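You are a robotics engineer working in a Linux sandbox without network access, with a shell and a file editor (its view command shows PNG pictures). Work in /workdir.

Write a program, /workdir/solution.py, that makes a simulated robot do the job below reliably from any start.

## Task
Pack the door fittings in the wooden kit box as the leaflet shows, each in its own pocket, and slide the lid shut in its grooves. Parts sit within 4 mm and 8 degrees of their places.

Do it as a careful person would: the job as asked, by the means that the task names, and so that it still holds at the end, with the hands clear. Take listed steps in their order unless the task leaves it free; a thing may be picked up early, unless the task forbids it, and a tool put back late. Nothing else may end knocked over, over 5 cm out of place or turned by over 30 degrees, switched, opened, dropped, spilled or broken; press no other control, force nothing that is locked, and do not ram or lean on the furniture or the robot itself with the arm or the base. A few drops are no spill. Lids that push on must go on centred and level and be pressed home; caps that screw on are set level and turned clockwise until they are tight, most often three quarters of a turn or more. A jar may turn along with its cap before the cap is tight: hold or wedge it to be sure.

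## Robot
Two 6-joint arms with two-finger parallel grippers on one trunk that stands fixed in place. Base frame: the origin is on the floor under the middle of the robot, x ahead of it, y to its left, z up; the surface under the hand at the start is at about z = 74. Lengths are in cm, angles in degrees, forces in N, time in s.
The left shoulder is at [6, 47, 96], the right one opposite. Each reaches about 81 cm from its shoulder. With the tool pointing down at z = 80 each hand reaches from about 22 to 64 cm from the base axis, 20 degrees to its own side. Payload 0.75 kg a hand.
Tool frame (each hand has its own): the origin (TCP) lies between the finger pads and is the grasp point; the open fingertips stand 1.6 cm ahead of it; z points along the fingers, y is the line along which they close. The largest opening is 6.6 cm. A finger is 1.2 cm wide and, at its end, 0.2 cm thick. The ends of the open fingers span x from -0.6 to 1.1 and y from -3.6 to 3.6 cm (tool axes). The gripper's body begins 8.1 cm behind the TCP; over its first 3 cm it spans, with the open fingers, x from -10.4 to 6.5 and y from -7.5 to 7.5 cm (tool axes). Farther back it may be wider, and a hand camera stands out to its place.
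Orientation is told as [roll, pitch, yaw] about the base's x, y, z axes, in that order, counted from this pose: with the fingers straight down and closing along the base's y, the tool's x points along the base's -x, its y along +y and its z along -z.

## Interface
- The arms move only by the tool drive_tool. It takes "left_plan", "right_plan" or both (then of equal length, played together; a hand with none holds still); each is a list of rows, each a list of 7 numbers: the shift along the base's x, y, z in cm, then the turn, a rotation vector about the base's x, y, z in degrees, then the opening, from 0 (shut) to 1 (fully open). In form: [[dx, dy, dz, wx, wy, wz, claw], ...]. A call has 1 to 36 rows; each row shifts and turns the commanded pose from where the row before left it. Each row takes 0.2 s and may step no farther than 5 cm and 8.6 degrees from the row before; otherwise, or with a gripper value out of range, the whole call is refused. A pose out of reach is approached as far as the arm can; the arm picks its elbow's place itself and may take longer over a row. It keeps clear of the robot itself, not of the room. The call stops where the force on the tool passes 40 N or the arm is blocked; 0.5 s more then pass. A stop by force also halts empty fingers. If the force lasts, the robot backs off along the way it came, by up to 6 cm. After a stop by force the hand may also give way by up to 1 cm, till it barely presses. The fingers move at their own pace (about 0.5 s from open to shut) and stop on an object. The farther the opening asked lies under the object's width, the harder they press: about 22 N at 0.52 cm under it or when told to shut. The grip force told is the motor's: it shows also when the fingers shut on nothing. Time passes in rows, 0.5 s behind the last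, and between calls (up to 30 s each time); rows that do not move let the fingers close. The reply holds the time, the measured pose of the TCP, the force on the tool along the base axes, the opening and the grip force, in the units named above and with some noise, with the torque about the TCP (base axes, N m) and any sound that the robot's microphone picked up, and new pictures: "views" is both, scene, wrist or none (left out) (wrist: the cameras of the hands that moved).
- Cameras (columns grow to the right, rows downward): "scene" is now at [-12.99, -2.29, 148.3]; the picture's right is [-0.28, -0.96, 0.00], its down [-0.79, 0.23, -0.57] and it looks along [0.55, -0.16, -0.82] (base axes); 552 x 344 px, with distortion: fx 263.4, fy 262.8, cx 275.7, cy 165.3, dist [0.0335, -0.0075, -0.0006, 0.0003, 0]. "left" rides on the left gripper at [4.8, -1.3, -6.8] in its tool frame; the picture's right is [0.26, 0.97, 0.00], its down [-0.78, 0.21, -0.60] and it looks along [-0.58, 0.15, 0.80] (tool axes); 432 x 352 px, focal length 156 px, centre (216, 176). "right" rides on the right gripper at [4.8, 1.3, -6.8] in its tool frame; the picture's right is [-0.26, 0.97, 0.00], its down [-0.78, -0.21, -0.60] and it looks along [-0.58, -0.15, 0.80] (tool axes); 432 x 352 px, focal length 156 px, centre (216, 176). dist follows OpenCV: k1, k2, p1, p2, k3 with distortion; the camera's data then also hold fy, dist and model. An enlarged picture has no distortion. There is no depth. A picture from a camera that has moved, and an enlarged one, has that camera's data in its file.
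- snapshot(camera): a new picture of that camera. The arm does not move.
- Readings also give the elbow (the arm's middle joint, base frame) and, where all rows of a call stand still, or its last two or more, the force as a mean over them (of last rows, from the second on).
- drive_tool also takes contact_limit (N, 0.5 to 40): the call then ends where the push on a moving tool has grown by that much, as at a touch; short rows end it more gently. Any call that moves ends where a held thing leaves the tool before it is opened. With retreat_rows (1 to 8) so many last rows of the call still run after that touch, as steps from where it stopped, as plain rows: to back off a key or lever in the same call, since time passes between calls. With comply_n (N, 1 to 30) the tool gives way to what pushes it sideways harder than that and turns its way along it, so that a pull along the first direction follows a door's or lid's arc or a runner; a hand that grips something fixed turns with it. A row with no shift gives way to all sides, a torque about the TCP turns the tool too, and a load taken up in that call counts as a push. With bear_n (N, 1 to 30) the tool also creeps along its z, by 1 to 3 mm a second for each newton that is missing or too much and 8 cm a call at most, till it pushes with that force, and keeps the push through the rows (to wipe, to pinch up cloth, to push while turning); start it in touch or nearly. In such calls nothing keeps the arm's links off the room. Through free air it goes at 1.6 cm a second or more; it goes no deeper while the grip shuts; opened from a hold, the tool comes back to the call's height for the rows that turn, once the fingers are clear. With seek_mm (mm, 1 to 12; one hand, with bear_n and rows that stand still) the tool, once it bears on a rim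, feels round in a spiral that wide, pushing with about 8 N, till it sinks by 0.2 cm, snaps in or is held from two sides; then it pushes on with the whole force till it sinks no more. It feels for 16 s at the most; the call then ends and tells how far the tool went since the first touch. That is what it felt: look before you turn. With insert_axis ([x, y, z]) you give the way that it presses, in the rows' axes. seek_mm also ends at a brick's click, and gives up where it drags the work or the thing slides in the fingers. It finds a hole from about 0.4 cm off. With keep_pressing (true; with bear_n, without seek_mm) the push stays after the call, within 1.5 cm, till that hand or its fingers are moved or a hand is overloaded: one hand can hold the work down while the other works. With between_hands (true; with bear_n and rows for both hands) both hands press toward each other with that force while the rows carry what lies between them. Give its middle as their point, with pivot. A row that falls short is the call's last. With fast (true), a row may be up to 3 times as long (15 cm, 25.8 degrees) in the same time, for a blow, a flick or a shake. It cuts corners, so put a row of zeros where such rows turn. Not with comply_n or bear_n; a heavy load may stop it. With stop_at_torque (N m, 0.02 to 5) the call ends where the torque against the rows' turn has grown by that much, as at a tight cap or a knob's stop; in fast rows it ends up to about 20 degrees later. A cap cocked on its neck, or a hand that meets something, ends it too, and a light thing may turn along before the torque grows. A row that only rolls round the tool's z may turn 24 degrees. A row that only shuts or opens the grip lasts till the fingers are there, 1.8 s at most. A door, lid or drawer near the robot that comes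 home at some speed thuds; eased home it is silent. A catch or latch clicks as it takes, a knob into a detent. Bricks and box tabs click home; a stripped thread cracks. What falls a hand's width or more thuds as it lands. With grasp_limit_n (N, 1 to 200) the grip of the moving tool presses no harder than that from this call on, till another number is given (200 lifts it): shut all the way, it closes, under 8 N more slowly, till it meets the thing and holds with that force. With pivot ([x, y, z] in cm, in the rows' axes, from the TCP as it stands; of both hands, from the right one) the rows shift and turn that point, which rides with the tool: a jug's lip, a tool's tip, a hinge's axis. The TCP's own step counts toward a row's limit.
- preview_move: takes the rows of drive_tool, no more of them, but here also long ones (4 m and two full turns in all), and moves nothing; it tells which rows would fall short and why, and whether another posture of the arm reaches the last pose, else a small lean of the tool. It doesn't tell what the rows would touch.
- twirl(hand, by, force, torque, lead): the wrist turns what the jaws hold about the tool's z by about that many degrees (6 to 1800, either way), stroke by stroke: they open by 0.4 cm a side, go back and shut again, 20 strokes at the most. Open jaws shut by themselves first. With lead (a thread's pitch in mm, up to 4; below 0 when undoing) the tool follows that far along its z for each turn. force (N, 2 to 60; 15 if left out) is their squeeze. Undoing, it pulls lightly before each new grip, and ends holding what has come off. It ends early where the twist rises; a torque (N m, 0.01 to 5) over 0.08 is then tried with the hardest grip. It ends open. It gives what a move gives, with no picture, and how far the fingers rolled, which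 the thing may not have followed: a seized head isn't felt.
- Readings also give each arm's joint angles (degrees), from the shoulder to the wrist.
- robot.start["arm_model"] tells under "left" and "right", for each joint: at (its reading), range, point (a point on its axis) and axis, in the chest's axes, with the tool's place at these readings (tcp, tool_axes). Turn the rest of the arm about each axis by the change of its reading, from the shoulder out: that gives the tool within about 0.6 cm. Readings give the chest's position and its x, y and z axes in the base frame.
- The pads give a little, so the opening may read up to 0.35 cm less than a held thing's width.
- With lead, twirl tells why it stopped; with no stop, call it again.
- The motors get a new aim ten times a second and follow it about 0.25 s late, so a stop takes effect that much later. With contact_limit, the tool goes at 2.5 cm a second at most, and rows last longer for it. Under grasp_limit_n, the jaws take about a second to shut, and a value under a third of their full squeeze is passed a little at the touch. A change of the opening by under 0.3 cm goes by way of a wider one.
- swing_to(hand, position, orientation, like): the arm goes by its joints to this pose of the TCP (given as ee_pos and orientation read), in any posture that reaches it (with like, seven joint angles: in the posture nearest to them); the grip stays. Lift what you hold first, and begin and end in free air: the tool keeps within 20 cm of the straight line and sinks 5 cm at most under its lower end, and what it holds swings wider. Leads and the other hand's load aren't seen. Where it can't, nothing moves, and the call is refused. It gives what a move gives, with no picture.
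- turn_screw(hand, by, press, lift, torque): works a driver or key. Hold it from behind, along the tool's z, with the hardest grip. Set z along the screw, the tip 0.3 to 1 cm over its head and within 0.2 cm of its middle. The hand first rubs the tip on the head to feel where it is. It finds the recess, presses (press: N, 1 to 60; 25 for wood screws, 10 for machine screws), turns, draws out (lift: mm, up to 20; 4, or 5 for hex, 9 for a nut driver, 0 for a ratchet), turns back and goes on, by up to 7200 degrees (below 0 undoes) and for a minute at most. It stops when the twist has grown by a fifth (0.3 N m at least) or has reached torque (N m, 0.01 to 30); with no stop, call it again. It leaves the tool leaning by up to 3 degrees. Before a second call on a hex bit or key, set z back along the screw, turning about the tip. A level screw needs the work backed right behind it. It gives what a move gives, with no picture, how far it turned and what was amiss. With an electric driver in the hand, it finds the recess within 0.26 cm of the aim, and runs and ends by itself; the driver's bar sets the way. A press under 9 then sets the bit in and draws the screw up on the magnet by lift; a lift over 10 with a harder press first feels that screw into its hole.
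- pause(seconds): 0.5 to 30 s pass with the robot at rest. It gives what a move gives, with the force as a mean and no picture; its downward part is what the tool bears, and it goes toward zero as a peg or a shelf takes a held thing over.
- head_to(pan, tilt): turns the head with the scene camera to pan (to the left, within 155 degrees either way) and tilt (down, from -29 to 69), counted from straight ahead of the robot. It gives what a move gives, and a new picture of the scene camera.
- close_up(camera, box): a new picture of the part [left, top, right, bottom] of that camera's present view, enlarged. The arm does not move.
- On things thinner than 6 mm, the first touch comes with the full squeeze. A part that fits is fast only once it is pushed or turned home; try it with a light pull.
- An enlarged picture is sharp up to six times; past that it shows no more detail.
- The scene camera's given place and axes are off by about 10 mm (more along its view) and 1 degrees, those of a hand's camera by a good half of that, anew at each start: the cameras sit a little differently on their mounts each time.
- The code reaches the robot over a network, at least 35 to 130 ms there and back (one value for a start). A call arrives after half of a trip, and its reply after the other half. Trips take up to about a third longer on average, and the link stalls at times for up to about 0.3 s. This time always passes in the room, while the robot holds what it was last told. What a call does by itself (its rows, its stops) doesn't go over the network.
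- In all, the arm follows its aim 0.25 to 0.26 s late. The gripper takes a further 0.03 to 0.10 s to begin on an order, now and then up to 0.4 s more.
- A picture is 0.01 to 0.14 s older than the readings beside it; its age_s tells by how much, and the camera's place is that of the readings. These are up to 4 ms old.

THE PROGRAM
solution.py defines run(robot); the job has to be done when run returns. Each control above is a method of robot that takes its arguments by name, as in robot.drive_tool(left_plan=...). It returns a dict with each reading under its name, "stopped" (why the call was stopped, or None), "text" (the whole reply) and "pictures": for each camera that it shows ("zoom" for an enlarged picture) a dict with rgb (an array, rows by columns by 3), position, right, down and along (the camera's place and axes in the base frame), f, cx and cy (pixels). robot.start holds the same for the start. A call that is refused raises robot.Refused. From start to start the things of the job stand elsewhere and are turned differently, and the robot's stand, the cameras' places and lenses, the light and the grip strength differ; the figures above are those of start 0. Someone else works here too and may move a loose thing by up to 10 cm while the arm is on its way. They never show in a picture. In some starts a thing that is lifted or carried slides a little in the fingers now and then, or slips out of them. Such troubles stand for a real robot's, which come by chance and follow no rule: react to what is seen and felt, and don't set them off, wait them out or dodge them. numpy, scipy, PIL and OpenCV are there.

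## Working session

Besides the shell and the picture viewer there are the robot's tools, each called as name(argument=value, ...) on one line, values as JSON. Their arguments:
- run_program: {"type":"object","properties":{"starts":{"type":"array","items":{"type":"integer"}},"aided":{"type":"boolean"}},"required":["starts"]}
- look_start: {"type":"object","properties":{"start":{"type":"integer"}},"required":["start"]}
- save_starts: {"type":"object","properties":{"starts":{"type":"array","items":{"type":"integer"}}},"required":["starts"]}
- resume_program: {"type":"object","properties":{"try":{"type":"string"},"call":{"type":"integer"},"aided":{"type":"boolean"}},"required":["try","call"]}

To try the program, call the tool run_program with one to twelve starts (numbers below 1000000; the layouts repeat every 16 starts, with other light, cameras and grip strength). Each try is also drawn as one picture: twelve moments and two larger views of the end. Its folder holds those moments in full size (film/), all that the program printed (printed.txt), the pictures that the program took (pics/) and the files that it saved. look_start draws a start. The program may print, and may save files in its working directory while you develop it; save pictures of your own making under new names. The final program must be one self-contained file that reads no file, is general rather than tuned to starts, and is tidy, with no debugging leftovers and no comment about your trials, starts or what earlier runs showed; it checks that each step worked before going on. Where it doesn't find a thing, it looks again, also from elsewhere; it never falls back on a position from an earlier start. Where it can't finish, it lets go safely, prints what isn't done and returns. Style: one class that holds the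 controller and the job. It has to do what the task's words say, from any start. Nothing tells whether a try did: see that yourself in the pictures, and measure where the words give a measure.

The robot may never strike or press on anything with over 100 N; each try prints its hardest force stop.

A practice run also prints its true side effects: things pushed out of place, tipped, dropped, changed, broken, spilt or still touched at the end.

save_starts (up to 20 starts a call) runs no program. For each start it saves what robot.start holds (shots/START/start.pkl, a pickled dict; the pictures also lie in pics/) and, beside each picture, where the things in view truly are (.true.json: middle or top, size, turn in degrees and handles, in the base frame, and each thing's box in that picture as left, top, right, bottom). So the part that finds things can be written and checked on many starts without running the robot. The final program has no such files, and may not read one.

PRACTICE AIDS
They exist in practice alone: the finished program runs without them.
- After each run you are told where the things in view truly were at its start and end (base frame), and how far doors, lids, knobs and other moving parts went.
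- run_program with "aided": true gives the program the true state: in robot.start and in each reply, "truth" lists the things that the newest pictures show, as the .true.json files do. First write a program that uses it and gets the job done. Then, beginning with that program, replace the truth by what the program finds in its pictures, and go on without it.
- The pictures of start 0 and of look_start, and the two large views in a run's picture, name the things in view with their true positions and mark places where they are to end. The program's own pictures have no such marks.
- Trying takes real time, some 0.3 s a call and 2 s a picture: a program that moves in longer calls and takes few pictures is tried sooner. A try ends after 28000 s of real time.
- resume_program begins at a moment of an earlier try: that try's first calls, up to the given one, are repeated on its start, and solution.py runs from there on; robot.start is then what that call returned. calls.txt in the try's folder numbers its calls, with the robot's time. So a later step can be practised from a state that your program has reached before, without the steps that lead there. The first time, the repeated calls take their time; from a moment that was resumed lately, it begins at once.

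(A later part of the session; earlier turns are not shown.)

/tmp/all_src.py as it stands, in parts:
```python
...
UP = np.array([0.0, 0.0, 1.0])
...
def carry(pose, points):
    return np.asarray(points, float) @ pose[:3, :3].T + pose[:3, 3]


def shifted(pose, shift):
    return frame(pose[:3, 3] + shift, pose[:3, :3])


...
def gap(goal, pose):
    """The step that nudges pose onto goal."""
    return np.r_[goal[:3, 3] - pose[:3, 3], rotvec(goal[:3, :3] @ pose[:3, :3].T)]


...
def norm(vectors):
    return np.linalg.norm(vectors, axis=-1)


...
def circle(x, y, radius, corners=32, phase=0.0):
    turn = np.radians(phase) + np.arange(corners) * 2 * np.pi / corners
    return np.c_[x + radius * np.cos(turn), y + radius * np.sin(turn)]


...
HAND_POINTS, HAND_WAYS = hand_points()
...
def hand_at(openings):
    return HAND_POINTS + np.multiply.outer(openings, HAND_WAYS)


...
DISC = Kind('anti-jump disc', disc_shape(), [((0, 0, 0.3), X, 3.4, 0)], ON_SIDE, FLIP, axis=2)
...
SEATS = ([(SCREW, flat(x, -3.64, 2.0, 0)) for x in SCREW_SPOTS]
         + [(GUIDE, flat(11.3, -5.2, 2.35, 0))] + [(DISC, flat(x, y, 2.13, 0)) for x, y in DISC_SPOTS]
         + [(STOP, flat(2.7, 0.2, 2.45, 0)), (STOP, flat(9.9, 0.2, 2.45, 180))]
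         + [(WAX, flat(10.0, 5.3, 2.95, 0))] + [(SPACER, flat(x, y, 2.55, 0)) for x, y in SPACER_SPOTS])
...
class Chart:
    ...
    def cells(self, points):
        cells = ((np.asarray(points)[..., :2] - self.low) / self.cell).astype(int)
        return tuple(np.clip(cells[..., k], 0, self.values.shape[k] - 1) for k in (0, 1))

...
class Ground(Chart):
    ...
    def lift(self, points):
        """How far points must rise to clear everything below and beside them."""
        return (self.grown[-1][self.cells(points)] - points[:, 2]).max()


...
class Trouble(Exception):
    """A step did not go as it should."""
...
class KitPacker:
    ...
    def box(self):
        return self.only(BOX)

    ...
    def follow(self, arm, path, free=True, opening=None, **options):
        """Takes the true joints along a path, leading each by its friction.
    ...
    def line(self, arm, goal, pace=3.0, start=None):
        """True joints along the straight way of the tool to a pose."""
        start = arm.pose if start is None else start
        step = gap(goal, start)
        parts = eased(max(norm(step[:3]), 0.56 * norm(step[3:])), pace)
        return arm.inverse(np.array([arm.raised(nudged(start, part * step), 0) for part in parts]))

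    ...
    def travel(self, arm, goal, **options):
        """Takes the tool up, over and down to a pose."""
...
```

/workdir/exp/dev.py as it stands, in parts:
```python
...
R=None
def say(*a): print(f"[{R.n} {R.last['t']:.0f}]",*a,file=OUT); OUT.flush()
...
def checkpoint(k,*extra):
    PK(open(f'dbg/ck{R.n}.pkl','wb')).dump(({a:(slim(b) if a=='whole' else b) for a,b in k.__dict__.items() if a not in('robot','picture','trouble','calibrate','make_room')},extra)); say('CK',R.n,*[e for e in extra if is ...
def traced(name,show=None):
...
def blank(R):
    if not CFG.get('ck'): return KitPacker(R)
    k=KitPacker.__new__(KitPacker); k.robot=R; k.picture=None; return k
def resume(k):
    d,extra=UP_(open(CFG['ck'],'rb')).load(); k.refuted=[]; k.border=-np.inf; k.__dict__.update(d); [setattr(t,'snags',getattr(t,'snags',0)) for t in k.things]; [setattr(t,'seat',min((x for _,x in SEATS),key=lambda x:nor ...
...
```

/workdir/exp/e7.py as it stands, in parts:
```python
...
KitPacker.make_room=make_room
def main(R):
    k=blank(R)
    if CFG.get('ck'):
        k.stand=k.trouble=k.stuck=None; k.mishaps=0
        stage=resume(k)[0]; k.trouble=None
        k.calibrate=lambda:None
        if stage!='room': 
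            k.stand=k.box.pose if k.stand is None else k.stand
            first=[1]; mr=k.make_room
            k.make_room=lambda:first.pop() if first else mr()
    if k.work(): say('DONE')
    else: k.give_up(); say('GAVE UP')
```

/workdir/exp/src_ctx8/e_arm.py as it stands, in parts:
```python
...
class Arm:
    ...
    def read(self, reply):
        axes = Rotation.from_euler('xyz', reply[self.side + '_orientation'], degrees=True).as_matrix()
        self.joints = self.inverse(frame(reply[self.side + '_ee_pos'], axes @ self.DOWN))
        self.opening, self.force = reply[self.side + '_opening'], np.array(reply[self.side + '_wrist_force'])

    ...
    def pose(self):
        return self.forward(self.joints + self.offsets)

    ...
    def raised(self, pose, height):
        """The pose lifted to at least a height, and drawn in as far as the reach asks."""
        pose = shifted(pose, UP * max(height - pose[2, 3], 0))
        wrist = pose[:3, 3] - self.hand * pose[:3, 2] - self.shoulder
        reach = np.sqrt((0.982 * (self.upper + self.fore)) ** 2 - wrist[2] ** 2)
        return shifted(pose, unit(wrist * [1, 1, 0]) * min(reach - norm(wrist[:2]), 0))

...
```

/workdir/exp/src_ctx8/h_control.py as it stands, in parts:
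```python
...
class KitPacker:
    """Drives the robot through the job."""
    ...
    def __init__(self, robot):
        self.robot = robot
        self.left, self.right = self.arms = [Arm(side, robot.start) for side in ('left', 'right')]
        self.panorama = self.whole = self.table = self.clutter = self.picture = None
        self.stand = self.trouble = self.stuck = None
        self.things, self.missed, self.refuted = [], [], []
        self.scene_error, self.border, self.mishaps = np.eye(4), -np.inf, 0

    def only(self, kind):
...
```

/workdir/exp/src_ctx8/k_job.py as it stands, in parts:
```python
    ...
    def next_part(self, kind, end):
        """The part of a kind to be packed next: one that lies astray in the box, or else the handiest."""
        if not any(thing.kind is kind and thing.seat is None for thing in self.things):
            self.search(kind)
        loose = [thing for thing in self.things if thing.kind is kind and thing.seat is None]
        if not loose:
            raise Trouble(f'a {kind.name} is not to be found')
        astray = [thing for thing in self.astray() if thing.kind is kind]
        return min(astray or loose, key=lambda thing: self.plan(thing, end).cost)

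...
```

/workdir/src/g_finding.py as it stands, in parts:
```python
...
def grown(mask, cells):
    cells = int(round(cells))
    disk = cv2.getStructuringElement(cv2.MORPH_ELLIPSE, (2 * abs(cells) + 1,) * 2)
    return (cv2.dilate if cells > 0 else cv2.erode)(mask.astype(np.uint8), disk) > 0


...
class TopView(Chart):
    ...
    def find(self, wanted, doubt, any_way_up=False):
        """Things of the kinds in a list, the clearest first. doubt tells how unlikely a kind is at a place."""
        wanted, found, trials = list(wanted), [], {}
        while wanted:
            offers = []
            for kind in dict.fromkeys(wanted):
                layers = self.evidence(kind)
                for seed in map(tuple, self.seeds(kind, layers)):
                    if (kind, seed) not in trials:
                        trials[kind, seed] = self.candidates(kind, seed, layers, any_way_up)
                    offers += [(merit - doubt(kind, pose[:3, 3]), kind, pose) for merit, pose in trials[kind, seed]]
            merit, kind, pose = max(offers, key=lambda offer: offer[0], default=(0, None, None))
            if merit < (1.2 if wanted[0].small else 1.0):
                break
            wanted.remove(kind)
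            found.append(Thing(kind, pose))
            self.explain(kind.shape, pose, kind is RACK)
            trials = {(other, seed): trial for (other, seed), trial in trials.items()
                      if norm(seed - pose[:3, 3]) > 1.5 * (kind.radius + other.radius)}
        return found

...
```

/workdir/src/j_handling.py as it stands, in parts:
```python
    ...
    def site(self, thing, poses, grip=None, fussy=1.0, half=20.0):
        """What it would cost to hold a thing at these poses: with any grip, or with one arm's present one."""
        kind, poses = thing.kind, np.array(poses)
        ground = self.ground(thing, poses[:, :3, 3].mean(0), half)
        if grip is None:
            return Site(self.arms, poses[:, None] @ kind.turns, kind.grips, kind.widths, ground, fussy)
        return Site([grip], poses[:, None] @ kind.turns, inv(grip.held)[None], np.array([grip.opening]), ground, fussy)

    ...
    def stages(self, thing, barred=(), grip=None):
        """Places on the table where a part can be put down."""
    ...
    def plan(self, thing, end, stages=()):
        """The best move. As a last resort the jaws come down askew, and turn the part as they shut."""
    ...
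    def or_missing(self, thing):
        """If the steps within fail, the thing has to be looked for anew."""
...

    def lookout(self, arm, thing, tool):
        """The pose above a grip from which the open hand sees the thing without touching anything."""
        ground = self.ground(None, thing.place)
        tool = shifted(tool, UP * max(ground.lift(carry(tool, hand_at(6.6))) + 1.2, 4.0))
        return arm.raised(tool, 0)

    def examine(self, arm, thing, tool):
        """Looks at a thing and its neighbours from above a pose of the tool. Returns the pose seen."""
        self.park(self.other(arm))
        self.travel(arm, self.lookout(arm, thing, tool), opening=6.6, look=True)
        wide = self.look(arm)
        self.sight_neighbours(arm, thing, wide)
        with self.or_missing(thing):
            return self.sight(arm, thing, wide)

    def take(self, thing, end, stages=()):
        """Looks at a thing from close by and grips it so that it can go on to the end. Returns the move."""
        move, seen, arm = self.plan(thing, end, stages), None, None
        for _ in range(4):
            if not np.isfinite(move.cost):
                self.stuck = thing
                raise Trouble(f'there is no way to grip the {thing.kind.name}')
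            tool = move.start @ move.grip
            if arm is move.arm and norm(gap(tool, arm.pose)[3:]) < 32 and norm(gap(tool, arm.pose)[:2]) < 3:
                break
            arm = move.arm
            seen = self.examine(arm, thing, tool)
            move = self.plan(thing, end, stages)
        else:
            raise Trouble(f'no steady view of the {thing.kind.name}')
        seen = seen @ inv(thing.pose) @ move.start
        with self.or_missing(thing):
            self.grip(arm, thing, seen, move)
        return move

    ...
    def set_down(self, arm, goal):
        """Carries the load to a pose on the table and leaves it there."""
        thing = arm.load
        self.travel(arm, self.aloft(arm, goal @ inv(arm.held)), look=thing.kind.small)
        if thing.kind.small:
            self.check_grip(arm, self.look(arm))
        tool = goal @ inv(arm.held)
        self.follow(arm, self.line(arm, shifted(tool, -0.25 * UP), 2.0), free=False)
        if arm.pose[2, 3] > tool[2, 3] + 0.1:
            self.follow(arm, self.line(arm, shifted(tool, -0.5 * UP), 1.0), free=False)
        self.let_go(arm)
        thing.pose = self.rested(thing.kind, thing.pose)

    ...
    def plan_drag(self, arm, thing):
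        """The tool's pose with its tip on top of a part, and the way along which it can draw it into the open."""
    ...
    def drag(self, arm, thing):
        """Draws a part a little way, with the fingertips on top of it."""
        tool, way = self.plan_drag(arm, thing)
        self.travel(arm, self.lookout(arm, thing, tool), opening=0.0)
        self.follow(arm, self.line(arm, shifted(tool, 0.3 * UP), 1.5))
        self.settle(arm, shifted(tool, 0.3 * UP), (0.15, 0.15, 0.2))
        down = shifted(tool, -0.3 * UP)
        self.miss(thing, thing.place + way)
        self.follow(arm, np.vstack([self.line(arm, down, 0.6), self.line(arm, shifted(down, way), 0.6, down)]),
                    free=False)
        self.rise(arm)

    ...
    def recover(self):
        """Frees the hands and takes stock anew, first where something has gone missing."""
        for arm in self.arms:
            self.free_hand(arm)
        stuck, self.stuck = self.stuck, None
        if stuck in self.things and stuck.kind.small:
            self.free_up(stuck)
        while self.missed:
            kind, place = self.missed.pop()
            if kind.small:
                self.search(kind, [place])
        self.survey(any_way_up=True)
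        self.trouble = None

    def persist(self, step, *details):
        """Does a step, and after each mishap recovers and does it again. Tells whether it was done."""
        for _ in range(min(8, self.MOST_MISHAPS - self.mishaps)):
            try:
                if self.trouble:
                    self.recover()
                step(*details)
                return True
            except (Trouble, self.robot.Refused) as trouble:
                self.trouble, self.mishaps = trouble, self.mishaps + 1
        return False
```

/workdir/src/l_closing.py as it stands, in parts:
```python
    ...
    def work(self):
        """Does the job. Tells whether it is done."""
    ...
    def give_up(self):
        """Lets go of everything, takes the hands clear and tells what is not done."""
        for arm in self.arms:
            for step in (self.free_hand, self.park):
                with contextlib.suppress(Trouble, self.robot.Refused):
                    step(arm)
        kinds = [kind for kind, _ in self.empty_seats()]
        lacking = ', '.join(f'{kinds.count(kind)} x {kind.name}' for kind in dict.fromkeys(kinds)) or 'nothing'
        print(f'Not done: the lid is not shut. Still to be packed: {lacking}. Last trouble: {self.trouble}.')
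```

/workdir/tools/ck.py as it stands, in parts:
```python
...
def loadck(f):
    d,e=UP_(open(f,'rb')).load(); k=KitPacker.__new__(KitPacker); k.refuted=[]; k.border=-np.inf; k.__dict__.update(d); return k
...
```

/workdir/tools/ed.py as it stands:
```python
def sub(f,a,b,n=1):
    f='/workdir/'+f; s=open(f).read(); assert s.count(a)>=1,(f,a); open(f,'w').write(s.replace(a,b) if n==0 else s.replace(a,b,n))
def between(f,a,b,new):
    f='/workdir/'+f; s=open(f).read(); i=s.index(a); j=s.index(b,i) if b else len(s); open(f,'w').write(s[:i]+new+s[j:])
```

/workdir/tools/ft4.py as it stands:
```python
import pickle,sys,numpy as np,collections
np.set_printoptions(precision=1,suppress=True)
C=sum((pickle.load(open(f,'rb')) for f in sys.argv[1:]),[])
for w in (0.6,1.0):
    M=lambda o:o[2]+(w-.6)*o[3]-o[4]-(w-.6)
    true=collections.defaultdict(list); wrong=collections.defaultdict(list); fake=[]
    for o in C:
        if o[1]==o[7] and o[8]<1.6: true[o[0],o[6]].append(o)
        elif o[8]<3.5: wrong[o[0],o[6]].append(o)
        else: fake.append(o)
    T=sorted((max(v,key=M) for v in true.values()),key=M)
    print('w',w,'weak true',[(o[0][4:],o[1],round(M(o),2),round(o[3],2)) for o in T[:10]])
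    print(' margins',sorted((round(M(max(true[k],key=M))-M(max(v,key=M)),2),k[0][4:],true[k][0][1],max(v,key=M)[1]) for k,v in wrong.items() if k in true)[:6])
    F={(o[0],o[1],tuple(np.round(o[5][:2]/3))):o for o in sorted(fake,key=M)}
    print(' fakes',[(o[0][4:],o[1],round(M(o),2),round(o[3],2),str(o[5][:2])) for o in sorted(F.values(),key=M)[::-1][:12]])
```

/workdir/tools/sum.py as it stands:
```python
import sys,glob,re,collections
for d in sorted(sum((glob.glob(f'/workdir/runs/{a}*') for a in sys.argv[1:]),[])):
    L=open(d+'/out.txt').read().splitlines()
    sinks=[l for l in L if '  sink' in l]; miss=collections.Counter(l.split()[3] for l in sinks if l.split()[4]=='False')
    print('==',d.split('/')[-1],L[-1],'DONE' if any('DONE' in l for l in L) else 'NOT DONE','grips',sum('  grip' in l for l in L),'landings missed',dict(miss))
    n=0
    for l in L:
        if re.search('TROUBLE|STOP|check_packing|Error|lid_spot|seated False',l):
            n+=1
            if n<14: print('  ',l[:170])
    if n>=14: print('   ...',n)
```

```bash
cd /workdir && python3 - <<'E'
exec(open('/workdir/tools/ed.py').read())
sub('src/g_finding.py',"if merit < (1.2 if wanted[0].small else 1.0):","if merit < 1.2:")
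between('src/j_handling.py',"    def lookout(","    def examine(",'''    def lookout(self, arm, thing, tool):
        """The pose above a grip, or a little aside, from which the open hand sees a thing without touching anything."""
        ground = self.ground(None, thing.place)
        ways = np.c_[np.vstack([(0, 0), circle(0, 0, 1.4, 8), circle(0, 0, 2.8, 8)]), np.zeros(17)]
        ways[:, 2] = [max(ground.lift(carry(tool, hand_at(6.6)) + way) + 1.2, 4.0) for way in ways]
        return arm.raised(shifted(tool, ways[(ways[:, 2] + 3 * norm(ways[:, :2])).argmin()]), 0)

''')
sub('src/j_handling.py',"norm(gap(tool, arm.pose)[:2]) < 3:","norm(gap(tool, arm.pose)[:2]) < 4:")
sub('src/j_handling.py',"""        self.follow(arm, self.line(arm, shifted(tool, -0.25 * UP), 2.0), free=False)
        if arm.pose[2, 3] > tool[2, 3] + 0.1:
            self.follow(arm, self.line(arm, shifted(tool, -0.5 * UP), 1.0), free=False)
""","""        self.follow(arm, self.line(arm, shifted(tool, -0.25 * UP * thing.kind.small), 2.0), free=False)
        if thing.kind.small and arm.pose[2, 3] > tool[2, 3] + 0.1:
            self.follow(arm, self.line(arm, shifted(tool, -0.5 * UP), 1.0), free=False)
""")
sub('src/j_handling.py',"""        tool, way = self.plan_drag(arm, thing)
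        self.travel(""","""        with self.or_missing(thing):
            tool, way = self.plan_drag(arm, thing)
        self.travel(""")
sub('src/k_job.py',"""        if not loose:
            raise Trouble(f'a {kind.name} is not to be found')""","""        if not loose:
            self.refuted.clear()
            raise Trouble(f'a {kind.name} is not to be found')""")
E
cat > /tmp/t3.py <<'E'
import sys; sys.argv=sys.argv[:1]
exec(open('/workdir/tools/ck.py').read())
k=loadck('runs/029_start13/dbg/ck189.pkl'); th=[t for t in k.things if t.kind is DISC and t.seat is None][0]; seat=SEATS[6][1]
end=k.site(th,[k.box.pose@seat],fussy=2); m=k.plan(th,end,k.stages(th)); tool=m.start@m.grip
print(m.cost,m.final,m.opening,tool[:3,3],tool[:3,2],tool[:3,1],k.lookout(m.arm,th,tool)[:3,3])
g=k.ground(None,th.place); P=carry(tool,hand_at(6.6)); h=g.grown[-1][g.cells(P)]-P[:,2]; print(P[h>5],HAND_POINTS[h>5])
E
python3 /tmp/t3.py; cat src/e_arm.py | sed -n 1,110p
```

```text
10.359880042536778 True 4.45 [ 69.62 -19.71  76.46] [ 0.62  0.17 -0.77] [-0.26  0.97  0.  ] [ 68.63 -20.7   80.46]
[[ 69.8  -16.25  75.41]
 [ 69.75 -16.08  75.41]
 [ 69.61 -16.25  75.9 ]
 [ 69.52 -15.91  75.9 ]
 [ 69.39 -16.24  76.51]
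 [ 69.24 -15.7   76.51]
 [ 69.13 -16.24  77.21]
 [ 68.92 -15.46  77.21]
 [ 68.55 -15.19  78.01]
 [ 68.13 -14.88  78.92]
 [ 67.68 -14.58  79.92]
 [ 69.39 -16.17  75.1 ]
 [ 69.06 -16.03  75.5 ]
 [ 68.65 -15.86  75.99]
 [ 68.18 -15.66  76.57]
 [ 72.31 -16.1   89.22]
 [ 72.43 -16.55  89.22]
 [ 71.91 -16.2   88.87]
 [ 71.12 -16.41  88.19]] [[ -0.14   0.     1.49]
 [ -0.14   0.18   1.49]
 [ -0.32   0.05   1.  ]
 [ -0.32   0.4    1.  ]
 [ -0.54   0.11   0.4 ]
 [ -0.54   0.67   0.4 ]
 [ -0.8    0.19  -0.3 ]
 [ -0.8    0.99  -0.3 ]
 [ -1.1    1.35  -1.1 ]
 [ -1.43   1.76  -2.  ]
 [ -1.8    2.16  -3.  ]
 [  0.35   0.18   1.49]
 [  0.31   0.4    1.  ]
 [  0.25   0.67   0.4 ]
 [  0.19   0.99  -0.3 ]
 [-10.9    2.8   -7.5 ]
 [-10.9    2.33  -7.5 ]
 [-10.37   2.8   -7.5 ]
 [ -9.3    2.8   -7.5 ]]


# ---------------------------------------------------------------- arms

STILL = np.array([0.025, 0.05, 0.07, 0.1, 0.08, 0.15])


def spins(axis, angles):
    """Turns about one of the three axes, for an array of angles."""
    cos, sin = np.cos(np.radians(angles)), np.sin(np.radians(angles))
    i, j = (axis + 1) % 3, (axis + 2) % 3
    turns = np.zeros(np.shape(angles) + (3, 3))
    turns[..., axis, axis] = 1
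    turns[..., i, i], turns[..., i, j], turns[..., j, i], turns[..., j, j] = cos, -sin, sin, cos
    return turns


class Arm:
    """The geometry of an arm, its state, and what has been learned of its errors.

    Its joints are the bearing, the rise of the upper arm, the bend of the elbow, and the roll,
    bend and roll of the wrist. The true joints are the read ones plus offsets. A joint moves only
    when its aim leads it by sag plus or minus play, which is how the friction shows.
    """
    TOOL = np.array([[0.0, 0, 1], [0, 1, 0], [-1, 0, 0]])
    DOWN = np.diag([-1.0, 1, -1])

    def __init__(self, side, start):
        model = start['arm_model'][side]
        points = np.array(model['point'])
        self.side, self.sign = side, 1 if side == 'left' else -1
        self.shoulder = points[1] + start['chest position']
        self.upper, self.fore = norm(points[3] - points[1]), norm(points[5] - points[3])
        self.hand = norm(model['tcp'] - points[5])
        self.offsets = np.zeros(6)
        self.read(start)
        self.lowest_rise = self.joints[1] - (model['range'][1][1] - model['at'][1])
        self.aim, self.claw = self.joints + self.sag(self.joints), 1.0
        self.load, self.held, self.width = None, None, None
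        self.told_mount = inv(self.pose) @ told_pose(start['pictures'][side])
        self.mount = self.told_mount

    def read(self, reply):
        axes = Rotation.from_euler('xyz', reply[self.side + '_orientation'], degrees=True).as_matrix()
        self.joints = self.inverse(frame(reply[self.side + '_ee_pos'], axes @ self.DOWN))
        self.opening, self.force = reply[self.side + '_opening'], np.array(reply[self.side + '_wrist_force'])

    @property
    def pose(self):
        return self.forward(self.joints + self.offsets)

    @property
    def camera(self):
        return self.pose @ self.mount

    def skin(self, tool):
        """Points on the hand and on what it holds, with the tool at a pose."""
        load = [] if self.load is None else [carry(self.held, self.load.kind.shape.corners)]
        return carry(tool, np.vstack([hand_at(self.opening)] + load))

    def shapes(self):
        """Rough shapes and poses of the fingers, the hand and the forearm, to tell what they hide."""
        bearing, rise, elbow = (self.joints + self.offsets)[:3]
        fore = frame(carry(self.pose, -self.hand * UP), spins(2, bearing) @ spins(1, elbow - rise))
        return [(fingers_shape(self.opening), self.pose), (HAND_BULK, self.pose), (FOREARM_BULK, fore)]

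    def forward(self, joints):
        bearing, rise, elbow, roll, bend, spin = np.moveaxis(joints, -1, 0)
        upper, fore = spins(2, bearing) @ spins(1, -rise), spins(2, bearing) @ spins(1, elbow - rise)
        hand = fore @ spins(0, roll) @ spins(1, bend) @ spins(0, spin)
        poses = np.tile(np.eye(4), np.shape(bearing) + (1, 1))
        poses[..., :3, :3] = hand @ self.TOOL
        poses[..., :3, 3] = (self.shoulder + self.upper * upper[..., 0] + self.fore * fore[..., 0]
                             + self.hand * hand[..., 0])
        return poses

    def inverse(self, poses):
        """The joints for tool poses; a pose out of reach gives a straight elbow."""
        wrist = poses[..., :3, 3] - self.hand * poses[..., :3, 2] - self.shoulder
        bearing = np.degrees(np.arctan2(wrist[..., 1], wrist[..., 0]))
        elbow = np.arccos(np.clip((norm(wrist) ** 2 - self.upper ** 2 - self.fore ** 2)
                                  / (2 * self.upper * self.fore), -1, 1))
        rise = np.degrees(np.arctan2(wrist[..., 2], norm(wrist[..., :2]))
                          + np.arctan2(self.fore * np.sin(elbow), self.upper + self.fore * np.cos(elbow)))
        fore = spins(2, bearing) @ spins(1, np.degrees(elbow) - rise)
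        hand = np.swapaxes(fore, -1, -2) @ poses[..., :3, :3] @ self.TOOL.T
        rest = np.degrees([elbow, np.arctan2(hand[..., 1, 0], -hand[..., 2, 0]),
                           np.arccos(np.clip(hand[..., 0, 0], -1, 1)),
                           np.arctan2(hand[..., 0, 1], hand[..., 0, 2])])
        return np.stack([bearing, rise, *rest], -1)

    def strain(self, poses):
        """Zero for poses well within reach, one at the border of what may be asked, more beyond."""
        _, rise, elbow, roll, bend, spin = np.moveaxis(self.inverse(poses), -1, 0)
        return np.max([0 * rise, (45 - elbow) / 23, (elbow - 135) / 15, (self.lowest_rise + 7.3 - rise) / 6,
                       (np.abs(roll) - 50) / 50, (35 - bend) / 23, (bend - 108) / 12,
                       (np.abs(spin) - 140) / 25], axis=0)

    def raised(self, pose, height):
        """The pose lifted to at least a height, and drawn in as far as the reach asks."""
        pose = shifted(pose, UP * max(height - pose[2, 3], 0))
        wrist = pose[:3, 3] - self.hand * pose[:3, 2] - self.shoulder
        reach = np.sqrt((0.982 * (self.upper + self.fore)) ** 2 - wrist[2] ** 2)
        return shifted(pose, unit(wrist * [1, 1, 0]) * min(reach - norm(wrist[:2]), 0))

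    @staticmethod
    def sag(joints):
        upper, fore = np.cos(np.radians([joints[1], joints[1] - joints[2]]))
        return np.array([0, 1.1 * upper + 0.45 * fore, -0.45 * fore, 0, 0, 0])
```

```bash
cd /workdir && python3 - <<'E'
exec(open('/workdir/tools/ed.py').read())
sub('src/h_control.py',"""        self.stand = self.trouble = self.stuck = None
        self.things, self.missed, self.refuted = [], [], []
        self.scene_error, self.border, self.mishaps = np.eye(4), -np.inf, 0
""","""        self.stand = self.stuck = None
        self.things, self.missed, self.refuted, self.mishaps = [], [], [], []
        self.scene_error, self.border, self.upset = np.eye(4), -np.inf, False
        self.setbacks = (Trouble, robot.Refused, ValueError, IndexError, cv2.error)
""")
sub('src/j_handling.py',"        self.trouble = None\n","        self.upset = False\n")
between('src/j_handling.py',"        for _ in range(min(8, self.MOST",None,"""        for _ in range(min(8, self.MOST_MISHAPS - len(self.mishaps))):
            try:
                if self.upset:
                    self.recover()
                step(*details)
                return True
            except self.setbacks as trouble:
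                self.mishaps.append(str(trouble))
                self.upset = True
        return False
""")
sub('src/l_closing.py',"contextlib.suppress(Trouble, self.robot.Refused)","contextlib.suppress(*self.setbacks)")
sub('src/l_closing.py',"""        print(f'Not done: the lid is not shut. Still to be packed: {lacking}. Last trouble: {self.trouble}.')
""","""        print(f'Not done: the lid is not shut. Still to be packed: {lacking}.')
        if self.mishaps:
            print(f'Last trouble: {self.mishaps[-1]}.')
""")
sub('exp/dev.py',"not in('robot','picture','trouble',","not in('robot','picture','setbacks',")
sub('exp/dev.py',"k=KitPacker.__new__(KitPacker); k.robot=R; k.picture=None; return k","k=KitPacker.__new__(KitPacker); k.robot=R; k.picture=None; k.setbacks=(Trouble,R.Refused,ValueError,IndexError,cv2.error); return k")
sub('exp/e7.py',"""        k.stand=k.trouble=k.stuck=None; k.mishaps=0
        stage=resume(k)[0]; k.trouble=None
""","""        k.stand=k.stuck=None
        stage=resume(k)[0]; k.upset=False; k.mishaps=[]
""")
sub('exp/e7.py',"def main(R):","""class Loud(list):
    def append(s,x):
        if not isinstance(sys.exc_info()[1],_T): say('Error',traceback.format_exc()[-700:])
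        super().append(x)
def main(R):""")
sub('exp/e7.py',"    if k.work():","    k.mishaps=Loud()\n    if k.work():")
E
python3 tools/build.py exp/dev.py exp/e7.py && python3 -c "import ast;ast.parse(open('solution.py').read())" && awk 'length>120{print FILENAME": "FNR}' src/*.py
```

```text
2475 lines
```

run_program(starts=[29,38,17,34,35,20,23,26], aided=true)

```text
start 29: the program ran to its end; ended at 1742 s after 769 calls; force stops 16, the hardest at 52 N; side effects: tw wheel0 was pushed out of place; picture: runs/030_start29/film.png
truly, at the start (base frame, cm): wooden kit box middle [54.8, 6.8, 77.4], turned -95.0 degrees; sliding lid middle [32.5, 5.1, 75.2], turned -87.0 degrees; wall spacer middle [26.7, 24.8, 75.9], turned -16.0 degrees; wall spacer middle [26.7, 33.0, 75.9], turned -55.0 degrees; wall spacer middle [32.6, 26.5, 75.9], turned -110.0 degrees; wall spacer middle [26.8, 39.0, 75.9], turned -61.0 degrees; coach screw middle [48.2, 42.6, 76.0], turned -90.0 degrees; coach screw middle [37.5, 38.3, 74.6], turned -87.0 degrees; coach screw middle [55.8, 36.5, 74.6], turned 160.0 degrees; coach screw middle [42.6, 29.7, 74.6], turned -126.0 degrees; track stop middle [41.7, -28.8, 75.8], turned -48.0 degrees; track stop middle [50.1, -14.1, 75.8], turned -121.0 degrees; anti-jump disc middle [29.6, -28.0, 74.9], turned 158.0 degrees; anti-jump disc middle [70.1, -19.8, 74.9], turned -106.0 degrees; floor guide middle [41.2, -17.7, 75.7], turned 92.0 degrees; wax pot middle [28.0, -19.4, 76.3], turned 145.0 degrees
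truly, at the end (base frame, cm): wooden kit box middle [35.3, 2.1, 77.4], turned -95.0 degrees; sliding lid middle [28.8, -70.7, 76.6], turned -90.0 degrees; wall spacer middle [41.4, 8.3, 76.5], turned 28.0 degrees; wall spacer middle [41.0, 3.7, 76.5], turned -59.0 degrees; wall spacer middle [40.7, -0.9, 76.5], turned -69.0 degrees; wall spacer middle [41.8, 12.8, 76.5], turned 156.0 degrees; coach screw middle [32.1, 5.8, 76.0], turned -94.0 degrees; coach screw middle [32.7, 14.2, 76.0], turned 70.0 degrees; coach screw middle [32.5, 11.3, 76.0], turned -95.0 degrees; coach screw middle [32.3, 8.5, 76.0], turned -95.0 degrees; track stop middle [35.3, -0.7, 76.4], turned -95.0 degrees; track stop middle [34.8, -7.7, 76.4], turned 85.0 degrees; anti-jump disc middle [29.9, 1.3, 76.1], turned 158.0 degrees; anti-jump disc middle [29.5, -3.8, 76.1], turned 39.0 degrees; floor guide middle [29.2, -8.8, 76.3], turned 85.0 degrees; wax pot middle [39.8, -8.4, 76.9], turned -54.0 degrees
Not done: the lid is not shut. Still to be packed: nothing.
Last trouble: the lid is not to be seen.

start 38: the program ran to its end; ended at 1974 s after 602 calls; force stops 0; side effects: none; picture: runs/030_start38/film.png
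truly, at the start (base frame, cm): wooden kit box middle [54.5, -0.3, 77.4], turned -93.0 degrees; sliding lid middle [32.6, -4.1, 75.2], turned -95.0 degrees; wall spacer middle [32.5, 36.4, 75.9], turned -34.0 degrees; wall spacer middle [36.0, 27.3, 75.9], turned 162.0 degrees; wall spacer middle [40.2, 19.2, 75.9], turned -92.0 degrees; wall spacer middle [32.7, 21.5, 75.9], turned -146.0 degrees; coach screw middle [27.5, 21.1, 74.6], turned 174.0 degrees; coach screw middle [58.6, 29.8, 74.6], turned -85.0 degrees; coach screw middle [51.6, 35.2, 74.6], turned 90.0 degrees; coach screw middle [57.8, 22.9, 74.6], turned 150.0 degrees; track stop middle [58.7, -20.7, 75.8], turned 113.0 degrees; track stop middle [52.5, -38.5, 75.8], turned -114.0 degrees; anti-jump disc middle [37.0, -36.3, 74.9], turned -81.0 degrees; anti-jump disc middle [26.1, -34.1, 74.9], turned -26.0 degrees; floor guide middle [41.1, -29.4, 75.7], turned -84.0 degrees; wax pot middle [60.3, -33.5, 76.3], turned -171.0 degrees
truly, at the end (base frame, cm): wooden kit box middle [29.7, -0.7, 77.4], turned -100.0 degrees; sliding lid middle [35.1, -33.4, 75.2], turned 36.0 degrees; wall spacer middle [32.5, 36.4, 75.9], turned -34.0 degrees; wall spacer middle [36.0, 27.3, 75.9], turned 162.0 degrees; wall spacer middle [40.2, 19.2, 75.9], turned -92.0 degrees; wall spacer middle [32.7, 21.5, 75.9], turned -146.0 degrees; coach screw middle [27.7, 8.9, 76.0], turned -101.0 degrees; coach screw middle [27.1, 6.1, 76.0], turned -100.0 degrees; coach screw middle [26.7, 3.2, 76.0], turned -100.0 degrees; coach screw middle [28.2, 11.5, 76.0], turned -100.0 degrees; track stop middle [58.7, -20.7, 75.8], turned 113.0 degrees; track stop middle [52.5, -38.5, 75.8], turned -114.0 degrees; anti-jump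 disc middle [50.5, -47.0, 74.9], turned -89.0 degrees; anti-jump disc middle [46.5, -40.9, 74.9], turned -49.0 degrees; floor guide middle [25.1, -7.6, 76.8], turned -41.0 degrees; wax pot middle [60.3, -33.5, 76.3], turned -171.0 degrees
Not done: the lid is not shut. Still to be packed: 1 x floor guide, 2 x anti-jump disc, 2 x track stop, 1 x wax pot, 4 x wall spacer.
Last trouble: the fingers do not get round the box.

start 17: the program ran to its end; ended at 1417 s after 675 calls; force stops 0; side effects: none; picture: runs/030_start17/film.png
truly, at the start (base frame, cm): wooden kit box middle [61.1, -4.4, 77.4], turned 88.0 degrees; sliding lid middle [36.2, -4.5, 75.2], turned -89.0 degrees; wall spacer middle [33.6, 21.5, 75.9], turned 154.0 degrees; wall spacer middle [43.5, 19.3, 75.9], turned -159.0 degrees; wall spacer middle [30.0, 15.2, 75.9], turned -120.0 degrees; wall spacer middle [43.0, 13.7, 75.9], turned -45.0 degrees; coach screw middle [33.9, 26.9, 74.6], turned -97.0 degrees; coach screw middle [62.2, 20.8, 74.6], turned -103.0 degrees; coach screw middle [49.0, 32.7, 74.6], turned -79.0 degrees; coach screw middle [61.3, 13.4, 74.6], turned -86.0 degrees; track stop middle [52.4, -30.0, 75.8], turned -150.0 degrees; track stop middle [61.0, -37.4, 75.8], turned 142.0 degrees; anti-jump disc middle [46.0, -33.1, 74.9], turned 157.0 degrees; anti-jump disc middle [65.0, -29.3, 74.9], turned -58.0 degrees; floor guide middle [50.9, -23.9, 75.7], turned 114.0 degrees; wax pot middle [37.0, -32.5, 76.3], turned -146.0 degrees
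truly, at the end (base frame, cm): wooden kit box middle [34.8, -7.8, 77.4], turned 87.0 degrees; sliding lid middle [35.2, -7.8, 80.8], turned -93.0 degrees; wall spacer middle [28.8, -18.7, 76.5], turned -137.0 degrees; wall spacer middle [29.0, -14.0, 76.5], turned -173.0 degrees; wall spacer middle [29.3, -9.5, 76.5], turned 160.0 degrees; wall spacer middle [29.4, -4.8, 76.5], turned -132.0 degrees; coach screw middle [38.0, -19.8, 76.0], turned 87.0 degrees; coach screw middle [38.3, -11.4, 76.0], turned 87.0 degrees; track stop middle [34.8, -5.0, 76.4], turned 87.0 degrees; track stop middle [35.0, 2.2, 76.4], turned -93.0 degrees; anti-jump disc middle [40.2, -6.8, 76.1], turned -88.0 degrees; anti-jump disc middle [40.4, -1.7, 76.1], turned -59.0 degrees; floor guide middle [40.5, 3.2, 76.3], turned 87.0 degrees; wax pot middle [30.1, 2.5, 76.9], turned 116.0 degrees

start 34: the program ran to its end; ended at 873 s after 433 calls; force stops 0; side effects: none; picture: runs/030_start34/film.png
truly, at the start (base frame, cm): wooden kit box middle [64.5, -10.9, 77.4], turned -96.0 degrees; sliding lid middle [40.7, -15.9, 75.2], turned -91.0 degrees; wall spacer middle [48.2, 18.9, 75.9], turned -108.0 degrees; wall spacer middle [35.4, 23.9, 75.9], turned 99.0 degrees; wall spacer middle [38.7, 4.1, 75.9], turned -113.0 degrees; wall spacer middle [44.9, 24.5, 75.9], turned 102.0 degrees; coach screw middle [68.3, 16.7, 74.6], turned 72.0 degrees; coach screw middle [58.2, 19.2, 76.0], turned -90.0 degrees; coach screw middle [47.9, 10.7, 74.6], turned 154.0 degrees; coach screw middle [55.5, 26.5, 74.6], turned -85.0 degrees; track stop middle [60.2, -33.1, 75.8], turned 96.0 degrees; track stop middle [41.9, -36.4, 75.8], turned 17.0 degrees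; anti-jump disc middle [49.6, -39.5, 74.9], turned 95.0 degrees; anti-jump disc middle [44.7, -48.6, 74.9], turned -152.0 degrees; floor guide middle [71.9, -33.5, 75.7], turned -50.0 degrees; wax pot middle [65.7, -36.9, 76.3], turned -20.0 degrees
truly, at the end (base frame, cm): wooden kit box middle [48.1, -9.6, 77.4], turned -89.0 degrees; sliding lid middle [47.7, -9.5, 80.8], turned -89.0 degrees; wall spacer middle [53.6, -12.0, 76.5], turned 40.0 degrees; wall spacer middle [53.5, -7.4, 76.5], turned -139.0 degrees; coach screw middle [44.5, -6.3, 76.0], turned -89.0 degrees; coach screw middle [44.3, -0.7, 76.0], turned -89.0 degrees; coach screw middle [44.2, 2.1, 76.0], turned -89.0 degrees; coach screw middle [44.3, -3.5, 76.0], turned -89.0 degrees; track stop middle [48.3, -12.3, 76.4], turned -89.0 degrees; track stop middle [48.5, -19.5, 76.4], turned 91.0 degrees; anti-jump disc middle [42.9, -16.1, 76.1], turned 104.0 degrees; anti-jump disc middle [42.8, -10.9, 76.1], turned -151.0 degrees; floor guide middle [43.0, -21.0, 76.3], turned -89.0 degrees; wax pot middle [53.6, -19.4, 76.9], turned -19.0 degrees

start 35: the program ran to its end; ended at 800 s after 395 calls; force stops 0; side effects: none; picture: runs/030_start35/film.png
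truly, at the start (base frame, cm): wooden kit box middle [55.8, 0.7, 77.4], turned -93.0 degrees; sliding lid middle [34.6, -1.1, 75.2], turned -88.0 degrees; wall spacer middle [40.5, 21.2, 75.9], turned -8.0 degrees; wall spacer middle [63.7, 24.4, 75.9], turned -110.0 degrees; wall spacer middle [31.4, 27.9, 75.9], turned 32.0 degrees; wall spacer middle [29.1, 19.8, 75.9], turned -144.0 degrees; coach screw middle [48.3, 32.5, 76.0], turned -89.0 degrees; coach screw middle [48.4, 29.1, 76.0], turned -89.0 degrees; coach screw middle [44.1, 37.3, 74.6], turned -90.0 degrees; coach screw middle [39.0, 30.1, 74.6], turned -85.0 degrees; track stop middle [33.9, -25.4, 75.8], turned 30.0 degrees; track stop middle [39.9, -24.6, 75.8], turned -73.0 degrees; anti-jump disc middle [55.2, -24.8, 74.9], turned 11.0 degrees; anti-jump disc middle [43.8, -36.8, 74.9], turned 167.0 degrees; floor guide middle [29.7, -39.5, 75.7], turned 84.0 degrees; wax pot middle [47.0, -24.5, 76.3], turned 132.0 degrees
truly, at the end (base frame, cm): wooden kit box middle [48.8, -1.9, 77.4], turned -90.0 degrees; sliding lid middle [48.4, -1.8, 80.8], turned -90.0 degrees; wall spacer middle [54.3, -4.6, 76.5], turned -65.0 degrees; wall spacer middle [54.4, 4.7, 76.5], turned 6.0 degrees; wall spacer middle [54.4, 0.1, 76.5], turned 138.0 degrees; coach screw middle [45.3, 4.3, 76.0], turned -90.0 degrees; coach screw middle [45.3, 1.5, 76.0], turned -90.0 degrees; coach screw middle [45.3, 7.1, 76.0], turned -91.0 degrees; track stop middle [48.9, -11.7, 76.4], turned 90.0 degrees; track stop middle [48.9, -4.7, 76.4], turned -90.0 degrees; anti-jump disc middle [43.5, -3.1, 76.1], turned 25.0 degrees; anti-jump disc middle [43.4, -8.2, 76.1], turned -163.0 degrees; floor guide middle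 [43.5, -13.2, 76.3], turned -90.0 degrees; nylon wheel middle [29.0, -90.5, 74.9], turned -90.0 degrees

start 20: the program ran to its end; ended at 770 s after 394 calls; force stops 0; side effects: none; picture: runs/030_start20/film.png
truly, at the start (base frame, cm): wooden kit box middle [58.9, -8.4, 77.4], turned -89.0 degrees; sliding lid middle [37.5, -2.8, 75.2], turned -85.0 degrees; wall spacer middle [38.0, 28.8, 75.9], turned 13.0 degrees; wall spacer middle [37.5, 17.8, 75.9], turned 102.0 degrees; wall spacer middle [39.4, 24.0, 75.9], turned -131.0 degrees; wall spacer middle [42.2, 16.4, 75.9], turned 99.0 degrees; coach screw middle [46.4, 24.8, 74.6], turned -177.0 degrees; coach screw middle [53.2, 24.2, 76.0], turned -90.0 degrees; coach screw middle [63.0, 25.5, 74.6], turned 41.0 degrees; coach screw middle [61.4, 14.7, 74.6], turned -72.0 degrees; track stop middle [54.7, -36.0, 75.8], turned -92.0 degrees; track stop middle [38.7, -26.6, 75.8], turned -10.0 degrees; anti-jump disc middle [35.9, -37.9, 74.9], turned -142.0 degrees; anti-jump disc middle [46.0, -34.9, 74.9], turned 55.0 degrees; floor guide middle [49.7, -41.5, 75.7], turned -164.0 degrees; wax pot middle [56.5, -27.6, 76.3], turned -65.0 degrees
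truly, at the end (base frame, cm): wooden kit box middle [49.0, -8.7, 77.4], turned -88.0 degrees; sliding lid middle [48.6, -8.6, 80.8], turned -88.0 degrees; wall spacer middle [54.4, -6.5, 76.5], turned -21.0 degrees; wall spacer middle [54.1, 2.7, 76.5], turned 93.0 degrees; wall spacer middle [54.5, -11.1, 76.5], turned 76.0 degrees; coach screw middle [45.0, 0.1, 76.0], turned -88.0 degrees; coach screw middle [44.9, 2.9, 76.0], turned -88.0 degrees; coach screw middle [45.1, -2.6, 76.0], turned -88.0 degrees; coach screw middle [45.3, -5.4, 76.0], turned -88.0 degrees; track stop middle [49.3, -11.4, 76.4], turned -88.0 degrees; track stop middle [49.5, -18.6, 76.4], turned 92.0 degrees; anti-jump disc middle [43.7, -10.1, 76.1], turned -132.0 degrees; anti-jump disc middle [43.9, -15.2, 76.1], turned 78.0 degrees; floor guide middle [44.2, -20.2, 76.3], turned 92.0 degrees; wax pot middle [54.7, -18.4, 76.9], turned -8.0 degrees

start 23: the program ran to its end; ended at 951 s after 427 calls; force stops 0; side effects: none; picture: runs/030_start23/film.png
truly, at the start (base frame, cm): wooden kit box middle [58.0, 6.4, 77.4], turned -87.0 degrees; sliding lid middle [35.6, 1.2, 75.2], turned -89.0 degrees; wall spacer middle [30.9, 39.8, 75.9], turned -24.0 degrees; wall spacer middle [34.7, 28.6, 75.9], turned 160.0 degrees; wall spacer middle [33.5, 21.2, 75.9], turned 99.0 degrees; wall spacer middle [39.7, 38.4, 75.9], turned 169.0 degrees; coach screw middle [63.4, 30.8, 74.6], turned 143.0 degrees; coach screw middle [52.2, 41.4, 74.6], turned 82.0 degrees; coach screw middle [40.6, 29.7, 74.6], turned 175.0 degrees; coach screw middle [42.4, 42.8, 74.6], turned -86.0 degrees; track stop middle [56.3, -15.3, 75.8], turned 52.0 degrees; track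 stop middle [63.8, -18.8, 75.8], turned 162.0 degrees; anti-jump disc middle [49.0, -33.3, 74.9], turned -35.0 degrees; anti-jump disc middle [35.3, -22.4, 74.9], turned 7.0 degrees; floor guide middle [46.6, -17.5, 75.7], turned -179.0 degrees; wax pot middle [41.3, -26.3, 76.3], turned 165.0 degrees
truly, at the end (base frame, cm): wooden kit box middle [48.7, -8.1, 77.4], turned -90.0 degrees; sliding lid middle [30.3, -69.6, 76.1], turned -90.0 degrees; wall spacer middle [54.1, -10.7, 76.5], turned -130.0 degrees; wall spacer middle [54.2, -6.2, 76.5], turned 162.0 degrees; wall spacer middle [54.2, 3.0, 76.5], turned -44.0 degrees; wall spacer middle [54.2, -1.5, 76.5], turned 139.0 degrees; coach screw middle [44.9, -2.0, 76.3], turned -89.0 degrees; coach screw middle [45.0, -4.8, 76.0], turned -90.0 degrees; coach screw middle [45.1, 0.8, 76.0], turned -90.0 degrees; coach screw middle [45.0, 3.7, 76.0], turned -90.0 degrees; track stop middle [48.9, -10.8, 76.4], turned -90.0 degrees; track stop middle [48.8, -18.1, 76.4], turned 90.0 degrees; anti-jump disc middle [43.3, -14.5, 76.1], turned -2.0 degrees; anti-jump disc middle [43.3, -9.3, 76.1], turned 14.0 degrees; floor guide middle [43.4, -19.4, 76.3], turned 90.0 degrees; wax pot middle [53.9, -18.2, 76.9], turned -140.0 degrees
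Not done: the lid is not shut. Still to be packed: nothing.
Last trouble: the lid is not where it was.

start 26: the program ran to its end; ended at 833 s after 426 calls; force stops 0; side effects: none; picture: runs/030_start26/film.png
truly, at the start (base frame, cm): wooden kit box middle [59.6, 6.9, 77.4], turned -96.0 degrees; sliding lid middle [36.5, 7.3, 75.2], turned -90.0 degrees; wall spacer middle [31.1, 40.8, 75.9], turned -1.0 degrees; wall spacer middle [44.7, 35.6, 75.9], turned 11.0 degrees; wall spacer middle [44.0, 29.2, 75.9], turned -8.0 degrees; wall spacer middle [37.0, 25.5, 75.9], turned 27.0 degrees; coach screw middle [31.3, 27.2, 74.6], turned -3.0 degrees; coach screw middle [55.3, 41.7, 74.6], turned 86.0 degrees; coach screw middle [35.0, 34.3, 74.6], turned -76.0 degrees; coach screw middle [61.5, 31.3, 74.6], turned -49.0 degrees; track stop middle [53.0, -13.5, 75.8], turned -121.0 degrees; track stop middle [68.7, -18.1, 75.8], turned -11.0 degrees; anti-jump disc middle [44.4, -29.8, 74.9], turned -13.0 degrees; anti-jump disc middle [42.5, -17.9, 74.9], turned -13.0 degrees; floor guide middle [51.8, -23.4, 75.7], turned 158.0 degrees; wax pot middle [36.5, -12.0, 76.3], turned 153.0 degrees
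truly, at the end (base frame, cm): wooden kit box middle [48.8, -3.7, 77.4], turned -87.0 degrees; sliding lid middle [48.4, -3.7, 80.8], turned -87.0 degrees; wall spacer middle [53.8, 7.7, 76.5], turned -138.0 degrees; wall spacer middle [54.4, -6.2, 76.5], turned -13.0 degrees; wall spacer middle [54.0, 3.1, 76.5], turned -38.0 degrees; wall spacer middle [54.1, -1.4, 76.5], turned 19.0 degrees; coach screw middle [44.9, -0.4, 76.0], turned -88.0 degrees; coach screw middle [44.6, 7.9, 76.0], turned -87.0 degrees; coach screw middle [44.6, 5.2, 76.0], turned -88.0 degrees; track stop middle [49.0, -6.4, 76.4], turned -87.0 degrees; track stop middle [49.3, -13.6, 76.4], turned 93.0 degrees; anti-jump disc middle [43.7, -10.3, 76.1], turned 11.0 degrees; anti-jump disc middle [43.4, -5.2, 76.1], turned -9.0 degrees; floor guide middle [44.0, -15.2, 76.3], turned 93.0 degrees; wax pot middle [54.4, -13.5, 76.9], turned -129.0 degrees
```

```bash
cd /workdir; for s in 29 23 38 17; do python3 tools/sum.py 030_start$s | cut -c1-190; done; ls runs/030_start29/dbg runs/030_start23/dbg | grep -E "^(ck|over).*pkl" | head -100 | tr '\n' ' ' | sed 's/.pkl//g'
```

```text
== 030_start29 [769 1742] END real 2479 cpu 367 MB 390 NOT DONE grips 32 landings missed {'disc': 2}
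   [33 104]   lid_spot [ 47.5 -21. ] -174 inland 26.5 room 2.2
   [43 156]   lid_spot [ 47.5 -21. ] -174 inland 26.5 room 2.2
   [52 180]   lid_spot [ 47.5 -21. ] -174 inland 26.5 room 2.2
   [57 193]   STOP stopped in row 8 (right hand): the held thing left the tool; the commanded pose is now the measured one
   [57 193] TROUBLE stopped in row 8 (right hand): the held thing left the tool; the commanded pose is now the measured one in ['g', 'set_down', 'travel', 'follow']
   [66 208]   lid_spot [ 47.5 -21. ] -174 inland 26.5 room 2.2
   [78 261]   lid_spot [ 47.5 -21. ] -174 inland 26.5 room 2.5
   [125 356]   inspect coach screw seated False TRUE [-0.06  0.25  0.  ] yaw 0 tilt 26
   [132 370]   STOP stopped in row 15 (left hand): the held thing left the tool; the commanded pose is now the measured one
   [132 370] TROUBLE stopped in row 15 (left hand): the held thing left the tool; the commanded pose is now the measured one in ['pack', 'insert', 'hover', 'follow']
   [163 426] TROUBLE the box is not where it was in ['insert', 'aim_at', 'find_box', 'sight']
   [178 446]   lid_spot [ 28.5 -70. ] -90 inland 8.0 room 0.0
   [181 471] TROUBLE the track stop is not where it was in ['move_aside', 'take', 'examine', 'sight']
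   ... 79
== 030_start23 [427 950] END real 1472 cpu 177 MB 366 NOT DONE grips 17 landings missed {'disc': 2, 'stop': 2}
   [33 110]   lid_spot [ 30.  -69.5] -90 inland 6.0 room 1.0
   [92 264] TROUBLE the coach screw is not where it was in ['pack', 'take', 'examine', 'sight']
   [215 481] TROUBLE the fingers do not get round the track stop in ['pack', 'take', 'g', 'grip']
   [338 702]   check_packing empty 0 TRUE-OFF ['coach screw [-0.06 -0.07  0.  ] tilt 28', 'coach screw [ 0.14 -0.16  0.3 ] tilt 7']
   [347 732] TROUBLE the lid is not where it was in ['close_lid', 'take', 'examine', 'sight']
   [358 760] TROUBLE the lid is not where it was in ['close_lid', 'take', 'examine', 'sight']
   [369 791] TROUBLE the lid is not where it was in ['close_lid', 'take', 'examine', 'sight']
   [380 822] TROUBLE the lid is not where it was in ['close_lid', 'take', 'examine', 'sight']
   [391 853] TROUBLE the lid is not where it was in ['close_lid', 'take', 'examine', 'sight']
   [402 884] TROUBLE the lid is not where it was in ['close_lid', 'take', 'examine', 'sight']
   [413 913] TROUBLE the lid is not where it was in ['close_lid', 'take', 'examine', 'sight']
   [424 942] TROUBLE the lid is not where it was in ['close_lid', 'take', 'examine', 'sight']
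== 030_start38 [602 1974] END real 2917 cpu 956 MB 382 NOT DONE grips 11 landings missed {'guide': 1}
   [26 100] TROUBLE the box is not where it was in ['persist', 'calibrate', 'check_unmoved', 'measure']
   [63 226]   lid_spot [ 36.  -33.5] -144 inland 14.5 room 0.2
   [72 274]   lid_spot [ 36.  -33.5] -144 inland 14.5 room 0.2
   [81 295]   lid_spot [ 36.  -33.5] -144 inland 14.5 room 0.2
   [90 317]   lid_spot [ 36.  -33.5] -144 inland 14.5 room 2.2
   [148 444] TROUBLE the coach screw is not where it was in ['take', 'examine', 'sight_neighbours', 'sight']
   [207 587] TROUBLE the box is not where it was in ['insert', 'aim_at', 'find_box', 'sight']
   [227 632] TROUBLE the floor guide is not where it was in ['move_aside', 'take', 'examine', 'sight']
   [238 672] TROUBLE the fingers do not get round the box in ['shift_box', 'take', 'g', 'grip']
   [248 709] TROUBLE the fingers do not get round the box in ['shift_box', 'take', 'g', 'grip']
   [258 749] TROUBLE the fingers do not get round the box in ['shift_box', 'take', 'g', 'grip']
   [268 789] TROUBLE the fingers do not get round the box in ['shift_box', 'take', 'g', 'grip']
   [278 826] TROUBLE the fingers do not get round the box in ['shift_box', 'take', 'g', 'grip']
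   ... 45
== 030_start17 [675 1417] END real 2083 cpu 178 MB 360 DONE grips 27 landings missed {'screw': 15, 'guide': 10, 'disc': 4, 'stop': 2, 'spacer': 2}
   [32 104]   lid_spot [ 32. -43.] -90 inland 8.2 room 2.0
   [43 156]   lid_spot [ 32. -43.] -90 inland 8.2 room 2.0
   [134 360] TROUBLE the coach screw lies badly in the fingers in ['pack', 'pack', 'insert', 'aim_at']
   [211 536] TROUBLE the fingers do not get round the coach screw in ['pack', 'take', 'g', 'grip']
   [259 633] TROUBLE the coach screw does not find its pocket in ['persist', 'pack', 'pack', 'insert']
   [347 813] TROUBLE the coach screw lies badly in the fingers in ['pack', 'pack', 'insert', 'aim_at']
   [383 882] TROUBLE the floor guide is not where it was in ['pack', 'take', 'examine', 'sight']
   [648 1354]   check_packing empty 0 TRUE-OFF ['coach screw [-0.01 -0.22  0.  ] tilt 30', 'coach screw [ 0.09 -0.39  0.3 ] tilt 7']
ck101 ck118 ck136 ck156 ck178 ck194 ck211 ck226 ck249 ck266 ck284 ck301 ck319 ck33 ck338 ck357 ck368 ck379 ck390 ck401 ck412 ck423 ck55 ck73 ck90 over101 over224 over33 over355 over366 over377 over388 over399 over410 over421 over55 over7 ck141 ck158 ck178 ck190 ck281 ck321 ck33 ck340 ck356 ck382 ck399 ck417 ck440 ck471 ck490 ck513 ck530 ck547 ck576 ck593 ck619 ck648 ck66 ck664 ck681 ck698 ck715 ck732 ck749 ck766 ck99 over141 over178 over190 over278 over295 over33 over431 over504 over610 over655 over66 over672 over689 over706 over723 over740 over757 over8 over99 
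```

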